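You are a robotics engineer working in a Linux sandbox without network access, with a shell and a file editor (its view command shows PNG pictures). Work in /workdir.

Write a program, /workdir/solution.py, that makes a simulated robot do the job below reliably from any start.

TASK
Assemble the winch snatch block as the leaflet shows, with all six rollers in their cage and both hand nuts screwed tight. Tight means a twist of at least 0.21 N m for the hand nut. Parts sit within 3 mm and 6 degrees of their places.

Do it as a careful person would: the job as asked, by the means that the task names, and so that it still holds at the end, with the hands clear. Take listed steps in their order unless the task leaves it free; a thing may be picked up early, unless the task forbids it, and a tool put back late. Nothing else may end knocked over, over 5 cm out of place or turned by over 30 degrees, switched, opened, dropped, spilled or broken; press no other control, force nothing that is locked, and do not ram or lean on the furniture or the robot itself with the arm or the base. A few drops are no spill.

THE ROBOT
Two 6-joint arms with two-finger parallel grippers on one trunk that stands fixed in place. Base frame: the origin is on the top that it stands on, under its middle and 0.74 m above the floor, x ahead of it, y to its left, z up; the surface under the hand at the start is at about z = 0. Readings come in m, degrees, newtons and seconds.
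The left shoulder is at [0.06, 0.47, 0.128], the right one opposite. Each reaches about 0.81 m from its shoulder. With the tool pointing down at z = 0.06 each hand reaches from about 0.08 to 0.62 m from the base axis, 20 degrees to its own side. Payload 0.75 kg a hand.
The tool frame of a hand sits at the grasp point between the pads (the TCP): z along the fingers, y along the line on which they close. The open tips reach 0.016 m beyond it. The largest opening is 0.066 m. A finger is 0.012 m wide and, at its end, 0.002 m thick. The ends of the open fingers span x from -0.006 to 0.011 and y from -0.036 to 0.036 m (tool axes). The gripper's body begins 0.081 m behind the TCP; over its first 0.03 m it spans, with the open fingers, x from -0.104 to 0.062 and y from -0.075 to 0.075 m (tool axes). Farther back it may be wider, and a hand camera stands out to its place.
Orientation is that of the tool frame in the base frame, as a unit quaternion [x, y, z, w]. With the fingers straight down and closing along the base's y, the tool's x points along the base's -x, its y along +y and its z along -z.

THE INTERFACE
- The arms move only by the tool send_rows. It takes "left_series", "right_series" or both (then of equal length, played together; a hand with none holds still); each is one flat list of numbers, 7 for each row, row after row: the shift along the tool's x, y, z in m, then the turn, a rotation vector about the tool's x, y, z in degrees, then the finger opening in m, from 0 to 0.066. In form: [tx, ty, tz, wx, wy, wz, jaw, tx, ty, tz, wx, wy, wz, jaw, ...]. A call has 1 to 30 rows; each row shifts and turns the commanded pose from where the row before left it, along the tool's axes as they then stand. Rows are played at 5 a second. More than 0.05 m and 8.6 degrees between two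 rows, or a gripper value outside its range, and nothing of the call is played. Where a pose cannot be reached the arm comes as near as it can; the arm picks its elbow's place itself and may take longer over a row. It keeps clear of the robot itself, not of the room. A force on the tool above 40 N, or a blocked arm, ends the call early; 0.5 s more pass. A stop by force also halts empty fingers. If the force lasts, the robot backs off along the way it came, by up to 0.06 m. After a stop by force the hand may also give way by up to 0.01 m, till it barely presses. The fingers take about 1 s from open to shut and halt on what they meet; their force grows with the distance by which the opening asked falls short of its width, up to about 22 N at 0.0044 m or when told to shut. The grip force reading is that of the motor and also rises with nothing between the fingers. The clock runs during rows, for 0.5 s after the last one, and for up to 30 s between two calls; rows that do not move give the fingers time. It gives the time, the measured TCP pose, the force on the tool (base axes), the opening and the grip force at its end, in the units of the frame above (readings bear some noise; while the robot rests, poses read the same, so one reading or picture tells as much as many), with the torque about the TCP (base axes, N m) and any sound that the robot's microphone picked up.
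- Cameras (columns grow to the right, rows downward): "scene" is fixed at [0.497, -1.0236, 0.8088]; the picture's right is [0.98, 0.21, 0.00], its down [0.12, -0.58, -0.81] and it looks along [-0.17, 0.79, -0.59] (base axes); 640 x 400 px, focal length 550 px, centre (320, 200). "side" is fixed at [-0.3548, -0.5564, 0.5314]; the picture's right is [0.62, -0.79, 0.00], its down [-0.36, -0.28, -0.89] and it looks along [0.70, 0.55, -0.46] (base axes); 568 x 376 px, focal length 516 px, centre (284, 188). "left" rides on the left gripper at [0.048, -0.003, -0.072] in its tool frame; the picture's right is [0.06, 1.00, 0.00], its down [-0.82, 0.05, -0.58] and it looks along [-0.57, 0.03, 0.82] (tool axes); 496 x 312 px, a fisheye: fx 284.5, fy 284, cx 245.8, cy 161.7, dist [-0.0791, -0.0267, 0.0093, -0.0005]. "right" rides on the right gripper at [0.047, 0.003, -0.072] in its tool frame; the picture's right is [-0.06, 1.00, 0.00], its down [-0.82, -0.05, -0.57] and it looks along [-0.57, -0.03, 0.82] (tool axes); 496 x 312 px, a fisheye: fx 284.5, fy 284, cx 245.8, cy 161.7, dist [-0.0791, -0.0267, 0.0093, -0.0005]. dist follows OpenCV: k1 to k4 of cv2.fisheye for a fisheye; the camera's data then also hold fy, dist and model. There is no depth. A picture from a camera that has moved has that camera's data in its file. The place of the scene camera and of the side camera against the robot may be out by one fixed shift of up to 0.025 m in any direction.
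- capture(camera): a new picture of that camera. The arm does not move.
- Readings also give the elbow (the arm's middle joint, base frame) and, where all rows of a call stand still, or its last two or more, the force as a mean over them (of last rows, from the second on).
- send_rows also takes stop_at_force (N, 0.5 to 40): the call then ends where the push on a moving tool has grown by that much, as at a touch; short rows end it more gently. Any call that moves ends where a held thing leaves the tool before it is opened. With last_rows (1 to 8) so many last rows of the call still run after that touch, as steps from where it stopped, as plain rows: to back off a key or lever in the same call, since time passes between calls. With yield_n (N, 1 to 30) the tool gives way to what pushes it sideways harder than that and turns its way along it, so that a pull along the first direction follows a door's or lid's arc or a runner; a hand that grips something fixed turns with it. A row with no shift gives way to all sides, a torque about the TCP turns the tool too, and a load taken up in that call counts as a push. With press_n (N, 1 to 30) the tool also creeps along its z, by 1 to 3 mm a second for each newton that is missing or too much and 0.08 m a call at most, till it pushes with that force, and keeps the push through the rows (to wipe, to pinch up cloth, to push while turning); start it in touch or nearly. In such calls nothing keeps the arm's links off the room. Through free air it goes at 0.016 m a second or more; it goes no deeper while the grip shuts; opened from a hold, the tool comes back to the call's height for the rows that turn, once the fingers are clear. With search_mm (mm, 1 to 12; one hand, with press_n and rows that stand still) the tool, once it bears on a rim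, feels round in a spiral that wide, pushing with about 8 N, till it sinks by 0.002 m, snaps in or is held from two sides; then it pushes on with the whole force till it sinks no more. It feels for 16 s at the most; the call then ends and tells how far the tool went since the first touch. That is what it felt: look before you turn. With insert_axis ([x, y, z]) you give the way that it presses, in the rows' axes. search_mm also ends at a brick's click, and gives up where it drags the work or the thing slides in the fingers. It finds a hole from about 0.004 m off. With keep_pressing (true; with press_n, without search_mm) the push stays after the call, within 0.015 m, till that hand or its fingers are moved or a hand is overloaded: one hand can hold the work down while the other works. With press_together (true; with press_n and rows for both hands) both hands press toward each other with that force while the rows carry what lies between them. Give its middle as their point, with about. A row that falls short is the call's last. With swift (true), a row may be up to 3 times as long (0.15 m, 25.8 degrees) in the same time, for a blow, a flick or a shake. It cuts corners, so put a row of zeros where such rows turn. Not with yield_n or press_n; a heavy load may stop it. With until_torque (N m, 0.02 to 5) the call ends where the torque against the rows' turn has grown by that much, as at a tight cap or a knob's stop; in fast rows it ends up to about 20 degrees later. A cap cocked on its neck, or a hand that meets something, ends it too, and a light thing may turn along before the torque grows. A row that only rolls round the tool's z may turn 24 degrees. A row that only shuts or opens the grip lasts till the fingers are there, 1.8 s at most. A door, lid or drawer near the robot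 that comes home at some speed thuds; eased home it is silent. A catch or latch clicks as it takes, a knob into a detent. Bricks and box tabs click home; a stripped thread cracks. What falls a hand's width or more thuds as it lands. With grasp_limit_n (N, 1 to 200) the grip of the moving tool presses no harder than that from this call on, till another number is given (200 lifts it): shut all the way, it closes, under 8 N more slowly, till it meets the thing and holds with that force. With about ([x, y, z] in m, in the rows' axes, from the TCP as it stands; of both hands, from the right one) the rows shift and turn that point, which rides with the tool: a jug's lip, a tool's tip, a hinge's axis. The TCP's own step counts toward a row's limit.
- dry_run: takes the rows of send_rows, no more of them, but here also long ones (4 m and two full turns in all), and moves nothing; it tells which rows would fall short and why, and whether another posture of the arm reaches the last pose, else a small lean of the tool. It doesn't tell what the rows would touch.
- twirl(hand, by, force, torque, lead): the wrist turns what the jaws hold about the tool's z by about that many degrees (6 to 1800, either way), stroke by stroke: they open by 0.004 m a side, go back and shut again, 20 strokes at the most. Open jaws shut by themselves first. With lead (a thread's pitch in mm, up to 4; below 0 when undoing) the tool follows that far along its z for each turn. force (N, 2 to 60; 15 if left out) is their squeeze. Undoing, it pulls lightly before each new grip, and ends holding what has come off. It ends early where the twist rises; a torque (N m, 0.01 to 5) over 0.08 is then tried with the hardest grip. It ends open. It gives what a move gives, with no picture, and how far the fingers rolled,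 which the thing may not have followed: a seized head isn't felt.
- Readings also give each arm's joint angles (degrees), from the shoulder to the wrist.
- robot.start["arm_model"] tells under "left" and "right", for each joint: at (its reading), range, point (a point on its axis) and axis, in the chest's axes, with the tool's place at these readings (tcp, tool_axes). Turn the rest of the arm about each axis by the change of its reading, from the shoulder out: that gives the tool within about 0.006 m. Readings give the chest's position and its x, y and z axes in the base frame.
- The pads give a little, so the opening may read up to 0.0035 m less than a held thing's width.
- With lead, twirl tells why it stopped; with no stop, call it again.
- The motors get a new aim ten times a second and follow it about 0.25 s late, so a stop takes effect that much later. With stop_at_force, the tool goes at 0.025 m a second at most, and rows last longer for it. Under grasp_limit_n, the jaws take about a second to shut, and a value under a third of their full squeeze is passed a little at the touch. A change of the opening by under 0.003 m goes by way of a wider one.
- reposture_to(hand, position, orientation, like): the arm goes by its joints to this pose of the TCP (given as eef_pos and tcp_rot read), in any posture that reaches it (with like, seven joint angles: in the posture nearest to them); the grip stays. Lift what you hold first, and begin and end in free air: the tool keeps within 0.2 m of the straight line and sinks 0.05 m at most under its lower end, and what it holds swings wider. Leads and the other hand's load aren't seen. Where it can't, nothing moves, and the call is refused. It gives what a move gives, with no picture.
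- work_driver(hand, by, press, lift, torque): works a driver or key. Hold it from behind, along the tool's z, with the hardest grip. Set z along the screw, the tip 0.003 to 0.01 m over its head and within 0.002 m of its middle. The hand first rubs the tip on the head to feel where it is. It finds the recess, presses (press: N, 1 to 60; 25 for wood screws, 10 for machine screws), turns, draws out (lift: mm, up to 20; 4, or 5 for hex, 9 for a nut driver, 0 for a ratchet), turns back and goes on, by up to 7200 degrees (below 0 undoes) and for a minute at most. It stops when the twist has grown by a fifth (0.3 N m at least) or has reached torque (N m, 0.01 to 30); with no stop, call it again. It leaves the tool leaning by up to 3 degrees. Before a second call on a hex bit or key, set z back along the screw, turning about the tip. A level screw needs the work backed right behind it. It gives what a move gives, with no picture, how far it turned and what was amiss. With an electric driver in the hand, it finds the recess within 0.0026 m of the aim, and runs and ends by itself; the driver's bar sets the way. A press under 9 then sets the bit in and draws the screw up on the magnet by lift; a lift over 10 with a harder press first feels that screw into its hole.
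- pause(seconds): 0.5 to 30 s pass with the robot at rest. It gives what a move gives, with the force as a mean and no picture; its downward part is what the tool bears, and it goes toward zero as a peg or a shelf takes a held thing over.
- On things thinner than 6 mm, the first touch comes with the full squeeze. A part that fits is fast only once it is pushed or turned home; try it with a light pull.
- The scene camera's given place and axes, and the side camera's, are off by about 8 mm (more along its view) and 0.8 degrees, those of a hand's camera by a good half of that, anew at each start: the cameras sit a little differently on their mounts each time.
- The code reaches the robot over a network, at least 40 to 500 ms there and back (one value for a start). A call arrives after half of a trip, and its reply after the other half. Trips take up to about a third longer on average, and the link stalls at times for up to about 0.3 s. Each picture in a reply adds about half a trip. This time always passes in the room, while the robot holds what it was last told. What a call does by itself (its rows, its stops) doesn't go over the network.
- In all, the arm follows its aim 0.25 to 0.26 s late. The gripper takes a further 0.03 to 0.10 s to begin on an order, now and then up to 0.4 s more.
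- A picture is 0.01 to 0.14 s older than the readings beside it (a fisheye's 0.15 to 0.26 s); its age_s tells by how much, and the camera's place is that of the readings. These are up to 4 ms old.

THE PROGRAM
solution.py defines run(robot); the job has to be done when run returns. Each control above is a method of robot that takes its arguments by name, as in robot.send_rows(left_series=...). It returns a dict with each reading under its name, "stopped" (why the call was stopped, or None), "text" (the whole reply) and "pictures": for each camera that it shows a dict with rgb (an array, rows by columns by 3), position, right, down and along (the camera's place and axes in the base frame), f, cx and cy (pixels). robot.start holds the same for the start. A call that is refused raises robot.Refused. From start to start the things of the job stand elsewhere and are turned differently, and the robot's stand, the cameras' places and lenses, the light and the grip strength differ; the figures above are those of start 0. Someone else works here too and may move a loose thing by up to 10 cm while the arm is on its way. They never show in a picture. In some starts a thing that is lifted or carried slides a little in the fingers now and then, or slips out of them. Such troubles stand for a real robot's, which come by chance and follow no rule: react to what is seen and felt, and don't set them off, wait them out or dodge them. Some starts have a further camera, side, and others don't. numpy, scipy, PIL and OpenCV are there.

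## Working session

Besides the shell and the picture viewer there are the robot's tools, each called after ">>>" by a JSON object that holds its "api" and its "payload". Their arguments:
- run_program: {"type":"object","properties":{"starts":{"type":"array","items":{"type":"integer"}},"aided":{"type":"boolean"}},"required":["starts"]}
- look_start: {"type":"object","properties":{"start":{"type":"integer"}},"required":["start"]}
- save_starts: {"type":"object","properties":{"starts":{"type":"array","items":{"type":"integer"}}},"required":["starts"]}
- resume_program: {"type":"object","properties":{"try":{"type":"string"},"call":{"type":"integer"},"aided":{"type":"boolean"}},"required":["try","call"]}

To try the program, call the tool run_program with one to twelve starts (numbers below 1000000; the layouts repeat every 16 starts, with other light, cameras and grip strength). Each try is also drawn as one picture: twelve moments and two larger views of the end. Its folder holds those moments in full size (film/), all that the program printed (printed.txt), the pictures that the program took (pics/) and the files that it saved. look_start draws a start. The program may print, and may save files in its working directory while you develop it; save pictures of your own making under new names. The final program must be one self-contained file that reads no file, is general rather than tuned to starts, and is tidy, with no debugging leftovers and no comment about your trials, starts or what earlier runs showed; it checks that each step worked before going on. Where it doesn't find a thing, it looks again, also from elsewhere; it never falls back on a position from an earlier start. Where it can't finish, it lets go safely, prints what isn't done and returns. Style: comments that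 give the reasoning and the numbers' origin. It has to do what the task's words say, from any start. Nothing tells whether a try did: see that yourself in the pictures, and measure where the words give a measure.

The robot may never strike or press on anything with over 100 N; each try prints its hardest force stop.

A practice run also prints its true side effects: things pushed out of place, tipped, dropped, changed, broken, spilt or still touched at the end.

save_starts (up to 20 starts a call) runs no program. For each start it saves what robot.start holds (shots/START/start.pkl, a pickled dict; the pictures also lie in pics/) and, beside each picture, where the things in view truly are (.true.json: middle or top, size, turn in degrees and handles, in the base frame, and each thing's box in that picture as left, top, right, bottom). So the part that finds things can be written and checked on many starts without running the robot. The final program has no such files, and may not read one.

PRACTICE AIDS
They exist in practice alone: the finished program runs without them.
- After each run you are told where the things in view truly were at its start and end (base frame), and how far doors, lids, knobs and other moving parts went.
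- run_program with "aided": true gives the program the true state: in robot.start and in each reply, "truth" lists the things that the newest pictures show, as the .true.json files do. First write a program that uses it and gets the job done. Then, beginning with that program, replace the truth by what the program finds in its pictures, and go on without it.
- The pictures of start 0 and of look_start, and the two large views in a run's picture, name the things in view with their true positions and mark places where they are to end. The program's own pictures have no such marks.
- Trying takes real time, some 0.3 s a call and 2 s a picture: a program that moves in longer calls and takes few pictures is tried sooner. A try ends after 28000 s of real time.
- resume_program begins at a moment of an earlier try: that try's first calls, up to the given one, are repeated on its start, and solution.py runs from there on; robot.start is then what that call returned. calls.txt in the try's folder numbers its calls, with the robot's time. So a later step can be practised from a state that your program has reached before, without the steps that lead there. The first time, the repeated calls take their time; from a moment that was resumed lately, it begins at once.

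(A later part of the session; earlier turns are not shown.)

```bash
cd /workdir; mkdir -p v; cat > mont.py <<'E'
import cv2, numpy as np, sys
def mont(files, cols, out, scale=1.0):
    ims=[cv2.imread(f) if isinstance(f,str) else f for f in files]
    ims=[i for i in ims if i is not None]
    h=max(i.shape[0] for i in ims); w=max(i.shape[1] for i in ims)
    rows=(len(ims)+cols-1)//cols
    M=np.zeros((rows*h,cols*w,3),np.uint8)
    for k,i in enumerate(ims):
        M[k//cols*h:k//cols*h+i.shape[0],k%cols*w:k%cols*w+i.shape[1]]=i
    if scale!=1: M=cv2.resize(M,None,fx=scale,fy=scale,interpolation=cv2.INTER_CUBIC if scale>1 else cv2.INTER_AREA)
    cv2.imwrite(out,M)
if __name__=='__main__':
    mont(sys.argv[4:],int(sys.argv[2]),sys.argv[1],float(sys.argv[3]))
E
python3 mont.py v/a.png 3 1 shots/{0,1,2,3,4,5,6,7,8}/pics/000_scene.png
python3 mont.py v/b.png 3 1 shots/{9,10,11,12,13,14,15}/pics/000_scene.png
python3 mont.py v/c.png 3 1 shots/{0,1,2,3,4,5,6,7,8}/pics/000_side.png
python3 mont.py v/d.png 1 3 shots/0/pics/000_side.png
python3 - <<'E'
import json,glob
for s in range(16):
    seen={}
    for f in glob.glob(f'/workdir/shots/{s}/pics/*.true.json'):
        for t in json.load(open(f))['things']:
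            seen[(t['name'],tuple(t['centre']))]=t
    print('---',s)
    for k in sorted(seen):
        t=seen[k]; print('  ',t['name'],t['centre'],t['size'],t['yaw'],t['tilt'],t['foot_top_z'], {a:b for a,b in t.items() if a not in('name','centre','size','yaw','tilt','foot_top_z','box')} or '')
E
```

```text
--- 0
   anchor eye [0.12, -0.16, 0.008] [0.116, 0.056, 0.016] -143.0 1 [-0.001, 0.017] 
   hand nut [0.57, -0.202, 0.009] [0.032, 0.032, 0.018] 167.0 0 [0.0, 0.018] 
   inner race [0.492, -0.219, 0.015] [0.032, 0.032, 0.022] 173.0 0 [0.004, 0.026] 
   lower cheek [0.198, 0.082, 0.031] [0.2, 0.122, 0.063] -149.0 0 [0.0, 0.063] 
   roller cage [0.421, 0.131, 0.01] [0.056, 0.056, 0.02] 149.0 0 [0.0, 0.02] 
   rope sheave [0.303, 0.397, 0.015] [0.11, 0.11, 0.021] -90.0 0 [0.004, 0.025] 
   spacer bush [0.134, -0.269, 0.015] [0.025, 0.025, 0.03] -171.0 0 [0.0, 0.03] 
   steel roller [0.196, -0.268, 0.01] [0.012, 0.012, 0.019] -83.0 0 [0.0, 0.019] 
   steel roller [0.222, -0.065, 0.01] [0.012, 0.012, 0.019] -144.0 0 [0.0, 0.019] 
   steel roller [0.299, -0.36, 0.01] [0.012, 0.012, 0.019] -139.0 0 [0.0, 0.019] 
   steel roller [0.321, -0.062, 0.01] [0.012, 0.012, 0.019] -143.0 0 [0.0, 0.019] 
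   steel roller [0.322, -0.307, 0.014] [0.012, 0.012, 0.019] 67.0 0 [0.004, 0.023] 
   steel roller [0.456, -0.124, 0.014] [0.012, 0.012, 0.019] -21.0 0 [0.004, 0.023] 
   thrust washer [0.333, -0.211, 0.014] [0.056, 0.056, 0.004] -90.0 0 [0.012, 0.016] 
   thrust washer [0.333, -0.133, 0.014] [0.056, 0.056, 0.004] -90.0 0 [0.012, 0.016] 
   upper cheek [0.437, 0.354, 0.024] [0.182, 0.122, 0.024] -90.0 0 [0.012, 0.036] 
--- 1
   anchor eye [0.469, -0.206, 0.012] [0.116, 0.056, 0.016] -90.0 1 [0.003, 0.021] 
   hand nut [0.442, 0.048, 0.009] [0.032, 0.032, 0.018] 16.0 0 [0.0, 0.018] 
   inner race [0.625, -0.188, 0.011] [0.032, 0.032, 0.022] 90.0 0 [0.0, 0.022] 
   lower cheek [0.242, 0.11, 0.031] [0.2, 0.122, 0.063] 14.0 0 [0.0, 0.063] 
   roller cage [0.445, 0.144, 0.01] [0.056, 0.056, 0.02] -150.0 0 [0.0, 0.02] 
   rope sheave [0.3, 0.401, 0.015] [0.11, 0.11, 0.021] -91.0 0 [0.004, 0.025] 
   spacer bush [0.628, -0.258, 0.015] [0.025, 0.025, 0.03] 166.0 0 [0.0, 0.03] 
   steel roller [0.179, -0.279, 0.01] [0.012, 0.012, 0.019] 33.0 0 [0.0, 0.019] 
   steel roller [0.187, -0.369, 0.01] [0.012, 0.012, 0.019] 76.0 0 [0.0, 0.019] 
   steel roller [0.303, -0.057, 0.01] [0.012, 0.012, 0.019] -43.0 0 [0.0, 0.019] 
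   steel roller [0.404, -0.247, 0.014] [0.012, 0.012, 0.019] 69.0 0 [0.004, 0.023] 
   steel roller [0.456, -0.004, 0.01] [0.012, 0.012, 0.019] -126.0 0 [0.0, 0.019] 
   steel roller [0.493, -0.127, 0.014] [0.012, 0.012, 0.019] -105.0 0 [0.004, 0.023] 
   thrust washer [0.333, -0.211, 0.014] [0.056, 0.056, 0.004] -90.0 0 [0.012, 0.016] 
   thrust washer [0.333, -0.133, 0.014] [0.056, 0.056, 0.004] -90.0 0 [0.012, 0.016] 
   upper cheek [0.434, 0.357, 0.024] [0.182, 0.122, 0.024] -91.0 0 [0.012, 0.036] 
--- 2
   anchor eye [0.469, -0.206, 0.012] [0.116, 0.056, 0.016] -90.0 1 [0.003, 0.021] 
   hand nut [0.176, -0.276, 0.009] [0.032, 0.032, 0.018] -124.0 0 [0.0, 0.018] 
   inner race [0.43, -0.034, 0.011] [0.032, 0.032, 0.022] 90.0 0 [0.0, 0.022] 
   lower cheek [0.301, 0.083, 0.031] [0.2, 0.122, 0.063] -100.0 0 [0.0, 0.063] 
   roller cage [0.451, 0.102, 0.01] [0.056, 0.056, 0.02] 83.0 0 [0.0, 0.02] 
   rope sheave [0.291, 0.385, 0.015] [0.11, 0.11, 0.021] -89.0 0 [0.004, 0.025] 
   spacer bush [0.418, 0.177, 0.015] [0.025, 0.025, 0.03] 161.0 0 [0.0, 0.03] 
   steel roller [0.181, 0.055, 0.01] [0.012, 0.012, 0.019] 176.0 0 [0.0, 0.019] 
   steel roller [0.197, -0.131, 0.01] [0.012, 0.012, 0.019] 97.0 0 [0.0, 0.019] 
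   steel roller [0.228, -0.157, 0.01] [0.012, 0.012, 0.019] -6.0 0 [0.0, 0.019] 
   steel roller [0.326, -0.379, 0.01] [0.012, 0.012, 0.019] 169.0 0 [0.0, 0.019] 
   steel roller [0.485, -0.301, 0.014] [0.012, 0.012, 0.019] -4.0 0 [0.004, 0.023] 
   steel roller [0.574, -0.237, 0.01] [0.012, 0.012, 0.019] -124.0 0 [0.0, 0.019] 
   thrust washer [0.333, -0.211, 0.014] [0.056, 0.056, 0.004] -90.0 0 [0.012, 0.016] 
   thrust washer [0.333, -0.133, 0.014] [0.056, 0.056, 0.004] -90.0 0 [0.012, 0.016] 
   upper cheek [0.504, 0.371, 0.024] [0.182, 0.122, 0.024] -1.0 0 [0.012, 0.036] 
--- 3
   anchor eye [0.457, -0.191, 0.012] [0.116, 0.056, 0.016] -136.0 1 [0.003, 0.021] 
   hand nut [0.471, 0.061, 0.009] [0.032, 0.032, 0.018] 110.0 0 [0.0, 0.018] 
   inner race [0.478, -0.018, 0.011] [0.032, 0.032, 0.022] -174.0 0 [0.0, 0.022] 
   lower cheek [0.335, 0.09, 0.031] [0.2, 0.122, 0.063] -91.0 0 [0.0, 0.063] 
   roller cage [0.213, 0.106, 0.01] [0.056, 0.056, 0.02] -101.0 0 [0.0, 0.02] 
   rope sheave [0.297, 0.342, 0.015] [0.11, 0.11, 0.021] -89.0 0 [0.004, 0.025] 
   spacer bush [0.467, -0.1, 0.019] [0.025, 0.025, 0.03] -101.0 0 [0.004, 0.034] 
   steel roller [0.192, -0.092, 0.01] [0.012, 0.012, 0.019] -38.0 0 [0.0, 0.019] 
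   steel roller [0.224, -0.013, 0.01] [0.012, 0.012, 0.019] 63.0 0 [0.0, 0.019] 
   steel roller [0.324, -0.315, 0.014] [0.012, 0.012, 0.019] -41.0 0 [0.004, 0.023] 
   steel roller [0.33, -0.286, 0.014] [0.012, 0.012, 0.019] 121.0 0 [0.004, 0.023] 
   steel roller [0.445, 0.106, 0.01] [0.012, 0.012, 0.019] 69.0 0 [0.0, 0.019] 
   steel roller [0.462, -0.311, 0.014] [0.012, 0.012, 0.019] -32.0 0 [0.004, 0.023] 
   thrust washer [0.333, -0.211, 0.014] [0.056, 0.056, 0.004] -90.0 0 [0.012, 0.016] 
   thrust washer [0.333, -0.133, 0.014] [0.056, 0.056, 0.004] -90.0 0 [0.012, 0.016] 
   upper cheek [0.429, 0.366, 0.024] [0.182, 0.122, 0.024] -89.0 0 [0.012, 0.036] 
--- 4
   anchor eye [0.324, -0.05, 0.008] [0.116, 0.056, 0.016] -179.0 1 [-0.001, 0.017] 
   hand nut [0.491, 0.023, 0.009] [0.032, 0.032, 0.018] 81.0 0 [0.0, 0.018] 
   inner race [0.426, -0.371, 0.011] [0.032, 0.032, 0.022] 40.0 0 [0.0, 0.022] 
   lower cheek [0.32, 0.095, 0.031] [0.2, 0.122, 0.063] -90.0 0 [0.0, 0.063] 
   roller cage [0.179, 0.214, 0.01] [0.056, 0.056, 0.02] -107.0 0 [0.0, 0.02] 
   rope sheave [0.296, 0.358, 0.015] [0.11, 0.11, 0.021] 7.0 0 [0.004, 0.025] 
   spacer bush [0.414, 0.106, 0.015] [0.025, 0.025, 0.03] 75.0 0 [0.0, 0.03] 
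   steel roller [0.133, -0.22, 0.01] [0.012, 0.012, 0.019] 92.0 0 [0.0, 0.019] 
   steel roller [0.174, -0.244, 0.01] [0.012, 0.012, 0.019] 168.0 0 [0.0, 0.019] 
   steel roller [0.227, 0.07, 0.01] [0.012, 0.012, 0.019] -167.0 0 [0.0, 0.019] 
   steel roller [0.35, -0.339, 0.01] [0.012, 0.012, 0.019] 103.0 0 [0.0, 0.019] 
   steel roller [0.487, -0.049, 0.01] [0.012, 0.012, 0.019] -133.0 0 [0.0, 0.019] 
   steel roller [0.489, -0.292, 0.014] [0.012, 0.012, 0.019] 54.0 0 [0.004, 0.023] 
   thrust washer [0.333, -0.211, 0.014] [0.056, 0.056, 0.004] -90.0 0 [0.012, 0.016] 
   thrust washer [0.333, -0.133, 0.014] [0.056, 0.056, 0.004] -90.0 0 [0.012, 0.016] 
   upper cheek [0.485, 0.395, 0.024] [0.182, 0.122, 0.024] -20.0 0 [0.012, 0.036] 
--- 5
   anchor eye [0.471, -0.164, 0.012] [0.116, 0.056, 0.016] -98.0 1 [0.003, 0.021] 
   hand nut [0.217, -0.212, 0.009] [0.032, 0.032, 0.018] -67.0 0 [0.0, 0.018] 
   inner race [0.403, -0.382, 0.011] [0.032, 0.032, 0.022] -133.0 0 [0.0, 0.022] 
   lower cheek [0.252, 0.107, 0.031] [0.2, 0.122, 0.063] -165.0 0 [0.0, 0.063] 
   roller cage [0.451, 0.032, 0.01] [0.056, 0.056, 0.02] 173.0 0 [0.0, 0.02] 
   rope sheave [0.299, 0.394, 0.015] [0.11, 0.11, 0.021] -91.0 0 [0.004, 0.025] 
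   spacer bush [0.585, -0.204, 0.015] [0.025, 0.025, 0.03] -29.0 0 [0.0, 0.03] 
   steel roller [0.108, -0.356, 0.01] [0.012, 0.012, 0.019] -140.0 0 [0.0, 0.019] 
   steel roller [0.198, -0.036, 0.01] [0.012, 0.012, 0.019] 145.0 0 [0.0, 0.019] 
   steel roller [0.314, -0.359, 0.01] [0.012, 0.012, 0.019] -49.0 0 [0.0, 0.019] 
   steel roller [0.392, -0.119, 0.014] [0.012, 0.012, 0.019] 136.0 0 [0.004, 0.023] 
   steel roller [0.456, -0.288, 0.014] [0.012, 0.012, 0.019] 134.0 0 [0.004, 0.023] 
   steel roller [0.46, -0.044, 0.01] [0.012, 0.012, 0.019] 143.0 0 [0.0, 0.019] 
   thrust washer [0.333, -0.211, 0.014] [0.056, 0.056, 0.004] -90.0 0 [0.012, 0.016] 
   thrust washer [0.333, -0.133, 0.014] [0.056, 0.056, 0.004] -90.0 0 [0.012, 0.016] 
   upper cheek [0.432, 0.349, 0.024] [0.182, 0.122, 0.024] -91.0 0 [0.012, 0.036] 
--- 6
   anchor eye [0.469, -0.206, 0.012] [0.116, 0.056, 0.016] -90.0 1 [0.003, 0.021] 
   hand nut [0.417, 0.028, 0.009] [0.032, 0.032, 0.018] -165.0 0 [0.0, 0.018] 
   inner race [0.316, -0.284, 0.015] [0.032, 0.032, 0.022] 149.0 0 [0.004, 0.026] 
   lower cheek [0.243, 0.03, 0.031] [0.2, 0.122, 0.063] 7.0 0 [0.0, 0.063] 
   roller cage [0.179, 0.202, 0.01] [0.056, 0.056, 0.02] 78.0 0 [0.0, 0.02] 
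   rope sheave [0.303, 0.397, 0.015] [0.11, 0.11, 0.021] -90.0 0 [0.004, 0.025] 
   spacer bush [0.466, 0.135, 0.015] [0.025, 0.025, 0.03] 67.0 0 [0.0, 0.03] 
   steel roller [0.176, -0.104, 0.01] [0.012, 0.012, 0.019] 25.0 0 [0.0, 0.019] 
   steel roller [0.18, -0.248, 0.01] [0.012, 0.012, 0.019] 55.0 0 [0.0, 0.019] 
   steel roller [0.309, -0.376, 0.01] [0.012, 0.012, 0.019] 30.0 0 [0.0, 0.019] 
   steel roller [0.404, -0.217, 0.014] [0.012, 0.012, 0.019] -159.0 0 [0.004, 0.023] 
   steel roller [0.405, -0.156, 0.014] [0.012, 0.012, 0.019] -94.0 0 [0.004, 0.023] 
   steel roller [0.471, -0.02, 0.01] [0.012, 0.012, 0.019] 91.0 0 [0.0, 0.019] 
   thrust washer [0.333, -0.211, 0.014] [0.056, 0.056, 0.004] -90.0 0 [0.012, 0.016] 
   thrust washer [0.333, -0.133, 0.014] [0.056, 0.056, 0.004] -90.0 0 [0.012, 0.016] 
   upper cheek [0.437, 0.354, 0.024] [0.182, 0.122, 0.024] -90.0 0 [0.012, 0.036] 
--- 7
   anchor eye [0.451, -0.23, 0.012] [0.116, 0.056, 0.016] 151.0 1 [0.003, 0.021] 
   hand nut [0.478, -0.357, 0.009] [0.032, 0.032, 0.018] 104.0 0 [0.0, 0.018] 
   inner race [0.434, -0.002, 0.011] [0.032, 0.032, 0.022] -168.0 0 [0.0, 0.022] 
   lower cheek [0.192, 0.103, 0.031] [0.2, 0.122, 0.063] 172.0 0 [0.0, 0.063] 
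   roller cage [0.203, 0.25, 0.01] [0.056, 0.056, 0.02] 95.0 0 [0.0, 0.02] 
   rope sheave [0.305, 0.41, 0.015] [0.11, 0.11, 0.021] -90.0 0 [0.004, 0.025] 
   spacer bush [0.341, -0.071, 0.015] [0.025, 0.025, 0.03] -171.0 0 [0.0, 0.03] 
   steel roller [0.201, -0.413, 0.01] [0.012, 0.012, 0.019] -71.0 0 [0.0, 0.019] 
   steel roller [0.24, -0.381, 0.01] [0.012, 0.012, 0.019] -34.0 0 [0.0, 0.019] 
   steel roller [0.26, -0.054, 0.01] [0.012, 0.012, 0.019] 176.0 0 [0.0, 0.019] 
   steel roller [0.297, -0.377, 0.01] [0.012, 0.012, 0.019] -129.0 0 [0.0, 0.019] 
   steel roller [0.48, 0.017, 0.01] [0.012, 0.012, 0.019] -28.0 0 [0.0, 0.019] 
   steel roller [0.495, -0.118, 0.014] [0.012, 0.012, 0.019] 5.0 0 [0.004, 0.023] 
   thrust washer [0.333, -0.211, 0.014] [0.056, 0.056, 0.004] -90.0 0 [0.012, 0.016] 
   thrust washer [0.333, -0.133, 0.014] [0.056, 0.056, 0.004] -90.0 0 [0.012, 0.016] 
   upper cheek [0.439, 0.367, 0.024] [0.182, 0.122, 0.024] -90.0 0 [0.012, 0.036] 
--- 8
   anchor eye [0.445, -0.256, 0.012] [0.116, 0.056, 0.016] 140.0 1 [0.003, 0.021] 
   hand nut [0.323, -0.048, 0.009] [0.032, 0.032, 0.018] -124.0 0 [0.0, 0.018] 
   inner race [0.119, -0.257, 0.011] [0.032, 0.032, 0.022] -67.0 0 [0.0, 0.022] 
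   lower cheek [0.274, 0.104, 0.031] [0.2, 0.122, 0.063] -1.0 0 [0.0, 0.063] 
   roller cage [0.326, 0.276, 0.014] [0.056, 0.056, 0.02] 20.0 0 [0.004, 0.024] 
   rope sheave [0.303, 0.397, 0.015] [0.11, 0.11, 0.021] -90.0 0 [0.004, 0.025] 
   spacer bush [0.454, 0.033, 0.015] [0.025, 0.025, 0.03] 104.0 0 [0.0, 0.03] 
   steel roller [0.072, -0.219, 0.01] [0.012, 0.012, 0.019] -2.0 0 [0.0, 0.019] 
   steel roller [0.148, -0.119, 0.01] [0.012, 0.012, 0.019] 163.0 0 [0.0, 0.019] 
   steel roller [0.197, -0.185, 0.01] [0.012, 0.012, 0.019] 94.0 0 [0.0, 0.019] 
   steel roller [0.197, -0.017, 0.01] [0.012, 0.012, 0.019] 93.0 0 [0.0, 0.019] 
   steel roller [0.432, -0.101, 0.014] [0.012, 0.012, 0.019] -127.0 0 [0.004, 0.023] 
   steel roller [0.489, -0.116, 0.014] [0.012, 0.012, 0.019] 38.0 0 [0.004, 0.023] 
   thrust washer [0.333, -0.211, 0.014] [0.056, 0.056, 0.004] -90.0 0 [0.012, 0.016] 
   thrust washer [0.333, -0.133, 0.014] [0.056, 0.056, 0.004] -90.0 0 [0.012, 0.016] 
   upper cheek [0.437, 0.354, 0.024] [0.182, 0.122, 0.024] -90.0 0 [0.012, 0.036] 
--- 9
   anchor eye [0.46, -0.198, 0.012] [0.116, 0.056, 0.016] 92.0 1 [0.003, 0.021] 
   hand nut [0.152, -0.065, 0.009] [0.032, 0.032, 0.018] 25.0 0 [0.0, 0.018] 
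   inner race [0.389, -0.058, 0.011] [0.032, 0.032, 0.022] -87.0 0 [0.0, 0.022] 
   lower cheek [0.286, 0.088, 0.031] [0.2, 0.122, 0.063] 57.0 0 [0.0, 0.063] 
   roller cage [0.181, 0.312, 0.01] [0.056, 0.056, 0.02] 139.0 0 [0.0, 0.02] 
   rope sheave [0.303, 0.397, 0.015] [0.11, 0.11, 0.021] -90.0 0 [0.004, 0.025] 
   spacer bush [0.457, -0.033, 0.015] [0.025, 0.025, 0.03] -10.0 0 [0.0, 0.03] 
   steel roller [0.203, -0.073, 0.01] [0.012, 0.012, 0.019] -64.0 0 [0.0, 0.019] 
   steel roller [0.226, -0.214, 0.01] [0.012, 0.012, 0.019] 31.0 0 [0.0, 0.019] 
   steel roller [0.35, -0.286, 0.014] [0.012, 0.012, 0.019] -42.0 0 [0.004, 0.023] 
   steel roller [0.385, -0.186, 0.014] [0.012, 0.012, 0.019] -33.0 0 [0.004, 0.023] 
   steel roller [0.426, 0.024, 0.01] [0.012, 0.012, 0.019] 102.0 0 [0.0, 0.019] 
   steel roller [0.483, 0.167, 0.01] [0.012, 0.012, 0.019] 19.0 0 [0.0, 0.019] 
   thrust washer [0.333, -0.211, 0.014] [0.056, 0.056, 0.004] -90.0 0 [0.012, 0.016] 
   thrust washer [0.333, -0.133, 0.014] [0.056, 0.056, 0.004] -90.0 0 [0.012, 0.016] 
   upper cheek [0.485, 0.406, 0.024] [0.182, 0.122, 0.024] 173.0 0 [0.012, 0.036] 
--- 10
   anchor eye [0.469, -0.206, 0.012] [0.116, 0.056, 0.016] -90.0 1 [0.003, 0.021] 
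   hand nut [0.162, -0.225, 0.009] [0.032, 0.032, 0.018] -22.0 0 [0.0, 0.018] 
   inner race [0.122, -0.322, 0.011] [0.032, 0.032, 0.022] 113.0 0 [0.0, 0.022] 
   lower cheek [0.243, 0.083, 0.031] [0.2, 0.122, 0.063] -107.0 0 [0.0, 0.063] 
   roller cage [0.396, 0.126, 0.01] [0.056, 0.056, 0.02] -49.0 0 [0.0, 0.02] 
   rope sheave [0.301, 0.407, 0.015] [0.11, 0.11, 0.021] -92.0 0 [0.004, 0.025] 
   spacer bush [0.453, -0.01, 0.015] [0.025, 0.025, 0.03] 33.0 0 [0.0, 0.03] 
   steel roller [0.209, -0.163, 0.01] [0.012, 0.012, 0.019] -174.0 0 [0.0, 0.019] 
   steel roller [0.228, -0.099, 0.01] [0.012, 0.012, 0.019] -23.0 0 [0.0, 0.019] 
   steel roller [0.282, -0.078, 0.01] [0.012, 0.012, 0.019] -117.0 0 [0.0, 0.019] 
   steel roller [0.318, -0.39, 0.01] [0.012, 0.012, 0.019] 78.0 0 [0.0, 0.019] 
   steel roller [0.325, -0.346, 0.01] [0.012, 0.012, 0.019] 153.0 0 [0.0, 0.019] 
   steel roller [0.424, -0.058, 0.01] [0.012, 0.012, 0.019] 135.0 0 [0.0, 0.019] 
   thrust washer [0.333, -0.211, 0.014] [0.056, 0.056, 0.004] -90.0 0 [0.012, 0.016] 
   thrust washer [0.333, -0.133, 0.014] [0.056, 0.056, 0.004] -90.0 0 [0.012, 0.016] 
   upper cheek [0.433, 0.358, 0.024] [0.182, 0.122, 0.024] -92.0 0 [0.012, 0.036] 
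--- 11
   anchor eye [0.134, -0.038, 0.008] [0.116, 0.056, 0.016] -150.0 1 [-0.001, 0.017] 
   hand nut [0.342, -0.397, 0.009] [0.032, 0.032, 0.018] 52.0 0 [0.0, 0.018] 
   inner race [0.445, -0.287, 0.015] [0.032, 0.032, 0.022] 46.0 0 [0.004, 0.026] 
   lower cheek [0.383, 0.1, 0.031] [0.2, 0.122, 0.063] 90.0 0 [0.0, 0.063] 
   roller cage [0.189, 0.063, 0.01] [0.056, 0.056, 0.02] -88.0 0 [0.0, 0.02] 
   rope sheave [0.176, 0.239, 0.011] [0.11, 0.11, 0.021] 103.0 0 [0.0, 0.021] 
   spacer bush [0.532, -0.261, 0.015] [0.025, 0.025, 0.03] -108.0 0 [0.0, 0.03] 
   steel roller [0.226, -0.273, 0.01] [0.012, 0.012, 0.019] 52.0 0 [0.0, 0.019] 
   steel roller [0.233, -0.351, 0.01] [0.012, 0.012, 0.019] 90.0 0 [0.0, 0.019] 
   steel roller [0.323, -0.038, 0.01] [0.012, 0.012, 0.019] -165.0 0 [0.0, 0.019] 
   steel roller [0.438, -0.029, 0.01] [0.012, 0.012, 0.019] -43.0 0 [0.0, 0.019] 
   steel roller [0.459, -0.182, 0.014] [0.012, 0.012, 0.019] 25.0 0 [0.004, 0.023] 
   steel roller [0.463, -0.124, 0.014] [0.012, 0.012, 0.019] -94.0 0 [0.004, 0.023] 
   thrust washer [0.333, -0.211, 0.014] [0.056, 0.056, 0.004] -90.0 0 [0.012, 0.016] 
   thrust washer [0.333, -0.133, 0.014] [0.056, 0.056, 0.004] -90.0 0 [0.012, 0.016] 
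   upper cheek [0.428, 0.364, 0.024] [0.182, 0.122, 0.024] -88.0 0 [0.012, 0.036] 
--- 12
   anchor eye [0.568, -0.258, 0.008] [0.116, 0.056, 0.016] -84.0 1 [-0.001, 0.017] 
   hand nut [0.399, -0.238, 0.013] [0.032, 0.032, 0.018] -139.0 0 [0.004, 0.022] 
   inner race [0.458, -0.191, 0.015] [0.032, 0.032, 0.022] -101.0 0 [0.004, 0.026] 
   lower cheek [0.394, 0.052, 0.031] [0.2, 0.122, 0.063] -100.0 0 [0.0, 0.063] 
   roller cage [0.197, 0.154, 0.01] [0.056, 0.056, 0.02] -126.0 0 [0.0, 0.02] 
   rope sheave [0.303, 0.397, 0.015] [0.11, 0.11, 0.021] -90.0 0 [0.004, 0.025] 
   spacer bush [0.196, -0.15, 0.015] [0.025, 0.025, 0.03] 115.0 0 [0.0, 0.03] 
   steel roller [0.175, -0.292, 0.01] [0.012, 0.012, 0.019] 84.0 0 [0.0, 0.019] 
   steel roller [0.27, -0.095, 0.014] [0.012, 0.012, 0.019] 170.0 0 [0.004, 0.023] 
   steel roller [0.462, -0.312, 0.014] [0.012, 0.012, 0.019] 28.0 0 [0.004, 0.023] 
   steel roller [0.48, -0.361, 0.01] [0.012, 0.012, 0.019] -75.0 0 [0.0, 0.019] 
   steel roller [0.502, -0.03, 0.01] [0.012, 0.012, 0.019] 131.0 0 [0.0, 0.019] 
   steel roller [0.503, 0.128, 0.01] [0.012, 0.012, 0.019] 70.0 0 [0.0, 0.019] 
   thrust washer [0.333, -0.211, 0.014] [0.056, 0.056, 0.004] -90.0 0 [0.012, 0.016] 
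   thrust washer [0.333, -0.133, 0.014] [0.056, 0.056, 0.004] -90.0 0 [0.012, 0.016] 
   upper cheek [0.437, 0.354, 0.024] [0.182, 0.122, 0.024] -90.0 0 [0.012, 0.036] 
--- 13
   anchor eye [0.469, -0.206, 0.012] [0.116, 0.056, 0.016] -90.0 1 [0.003, 0.021] 
   hand nut [0.304, -0.348, 0.009] [0.032, 0.032, 0.018] -65.0 0 [0.0, 0.018] 
   inner race [0.18, -0.318, 0.011] [0.032, 0.032, 0.022] 56.0 0 [0.0, 0.022] 
   lower cheek [0.357, 0.1, 0.031] [0.2, 0.122, 0.063] 2.0 0 [0.0, 0.063] 
   roller cage [0.299, 0.434, 0.014] [0.056, 0.056, 0.02] -51.0 0 [0.004, 0.024] 
   rope sheave [0.182, 0.173, 0.011] [0.11, 0.11, 0.021] 6.0 0 [0.0, 0.021] 
   spacer bush [0.528, -0.186, 0.015] [0.025, 0.025, 0.03] 16.0 0 [0.0, 0.03] 
   steel roller [0.191, -0.116, 0.01] [0.012, 0.012, 0.019] -45.0 0 [0.0, 0.019] 
   steel roller [0.194, 0.062, 0.01] [0.012, 0.012, 0.019] -57.0 0 [0.0, 0.019] 
   steel roller [0.223, -0.148, 0.01] [0.012, 0.012, 0.019] -55.0 0 [0.0, 0.019] 
   steel roller [0.257, -0.073, 0.01] [0.012, 0.012, 0.019] -142.0 0 [0.0, 0.019] 
   steel roller [0.338, -0.054, 0.01] [0.012, 0.012, 0.019] -80.0 0 [0.0, 0.019] 
   steel roller [0.423, 0.009, 0.01] [0.012, 0.012, 0.019] -140.0 0 [0.0, 0.019] 
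   thrust washer [0.333, -0.211, 0.014] [0.056, 0.056, 0.004] -90.0 0 [0.012, 0.016] 
   thrust washer [0.333, -0.133, 0.014] [0.056, 0.056, 0.004] -90.0 0 [0.012, 0.016] 
   upper cheek [0.413, 0.277, 0.024] [0.182, 0.122, 0.024] 10.0 0 [0.012, 0.036] 
--- 14
   anchor eye [0.463, -0.258, 0.012] [0.116, 0.056, 0.016] 93.0 1 [0.003, 0.021] 
   hand nut [0.421, -0.419, 0.009] [0.032, 0.032, 0.018] -164.0 0 [0.0, 0.018] 
   inner race [0.315, -0.067, 0.011] [0.032, 0.032, 0.022] 173.0 0 [0.0, 0.022] 
   lower cheek [0.318, 0.13, 0.031] [0.2, 0.122, 0.063] 176.0 0 [0.0, 0.063] 
   roller cage [0.266, 0.312, 0.014] [0.056, 0.056, 0.02] -11.0 0 [0.004, 0.024] 
   rope sheave [0.302, 0.415, 0.015] [0.11, 0.11, 0.021] -91.0 0 [0.004, 0.025] 
   spacer bush [0.403, -0.199, 0.019] [0.025, 0.025, 0.03] -87.0 0 [0.004, 0.034] 
   steel roller [0.098, -0.144, 0.01] [0.012, 0.012, 0.019] 161.0 0 [0.0, 0.019] 
   steel roller [0.188, -0.097, 0.01] [0.012, 0.012, 0.019] -8.0 0 [0.0, 0.019] 
   steel roller [0.217, -0.006, 0.01] [0.012, 0.012, 0.019] -15.0 0 [0.0, 0.019] 
   steel roller [0.315, -0.404, 0.01] [0.012, 0.012, 0.019] -71.0 0 [0.0, 0.019] 
   steel roller [0.444, -0.158, 0.014] [0.012, 0.012, 0.019] -81.0 0 [0.004, 0.023] 
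   steel roller [0.465, -0.063, 0.006] [0.012, 0.012, 0.019] -176.0 90 [-0.003, 0.014] 
   thrust washer [0.333, -0.211, 0.014] [0.056, 0.056, 0.004] -90.0 0 [0.012, 0.016] 
   thrust washer [0.333, -0.133, 0.014] [0.056, 0.056, 0.004] -90.0 0 [0.012, 0.016] 
   upper cheek [0.436, 0.371, 0.024] [0.182, 0.122, 0.024] -91.0 0 [0.012, 0.036] 
--- 15
   anchor eye [0.434, -0.159, 0.012] [0.116, 0.056, 0.016] -116.0 1 [0.003, 0.021] 
   hand nut [0.266, -0.387, 0.009] [0.032, 0.032, 0.018] -100.0 0 [0.0, 0.018] 
   inner race [0.324, -0.376, 0.011] [0.032, 0.032, 0.022] 37.0 0 [0.0, 0.022] 
   lower cheek [0.32, 0.109, 0.031] [0.2, 0.122, 0.063] -89.0 0 [0.0, 0.063] 
   roller cage [0.194, 0.182, 0.01] [0.056, 0.056, 0.02] -178.0 0 [0.0, 0.02] 
   rope sheave [0.297, 0.339, 0.015] [0.11, 0.11, 0.021] -14.0 0 [0.004, 0.025] 
   spacer bush [0.278, -0.055, 0.015] [0.025, 0.025, 0.03] -83.0 0 [0.0, 0.03] 
   steel roller [0.142, -0.246, 0.01] [0.012, 0.012, 0.019] 0.0 0 [0.0, 0.019] 
   steel roller [0.204, -0.184, 0.01] [0.012, 0.012, 0.019] -9.0 0 [0.0, 0.019] 
   steel roller [0.223, 0.01, 0.01] [0.012, 0.012, 0.019] -165.0 0 [0.0, 0.019] 
   steel roller [0.309, -0.261, 0.014] [0.012, 0.012, 0.019] 89.0 0 [0.004, 0.023] 
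   steel roller [0.5, -0.365, 0.01] [0.012, 0.012, 0.019] -163.0 0 [0.0, 0.019] 
   steel roller [0.592, -0.199, 0.01] [0.012, 0.012, 0.019] -138.0 0 [0.0, 0.019] 
   thrust washer [0.333, -0.211, 0.014] [0.056, 0.056, 0.004] -90.0 0 [0.012, 0.016] 
   thrust washer [0.333, -0.133, 0.014] [0.056, 0.056, 0.004] -90.0 0 [0.012, 0.016] 
   upper cheek [0.487, 0.374, 0.024] [0.182, 0.122, 0.024] 0.0 0 [0.012, 0.036] 
```

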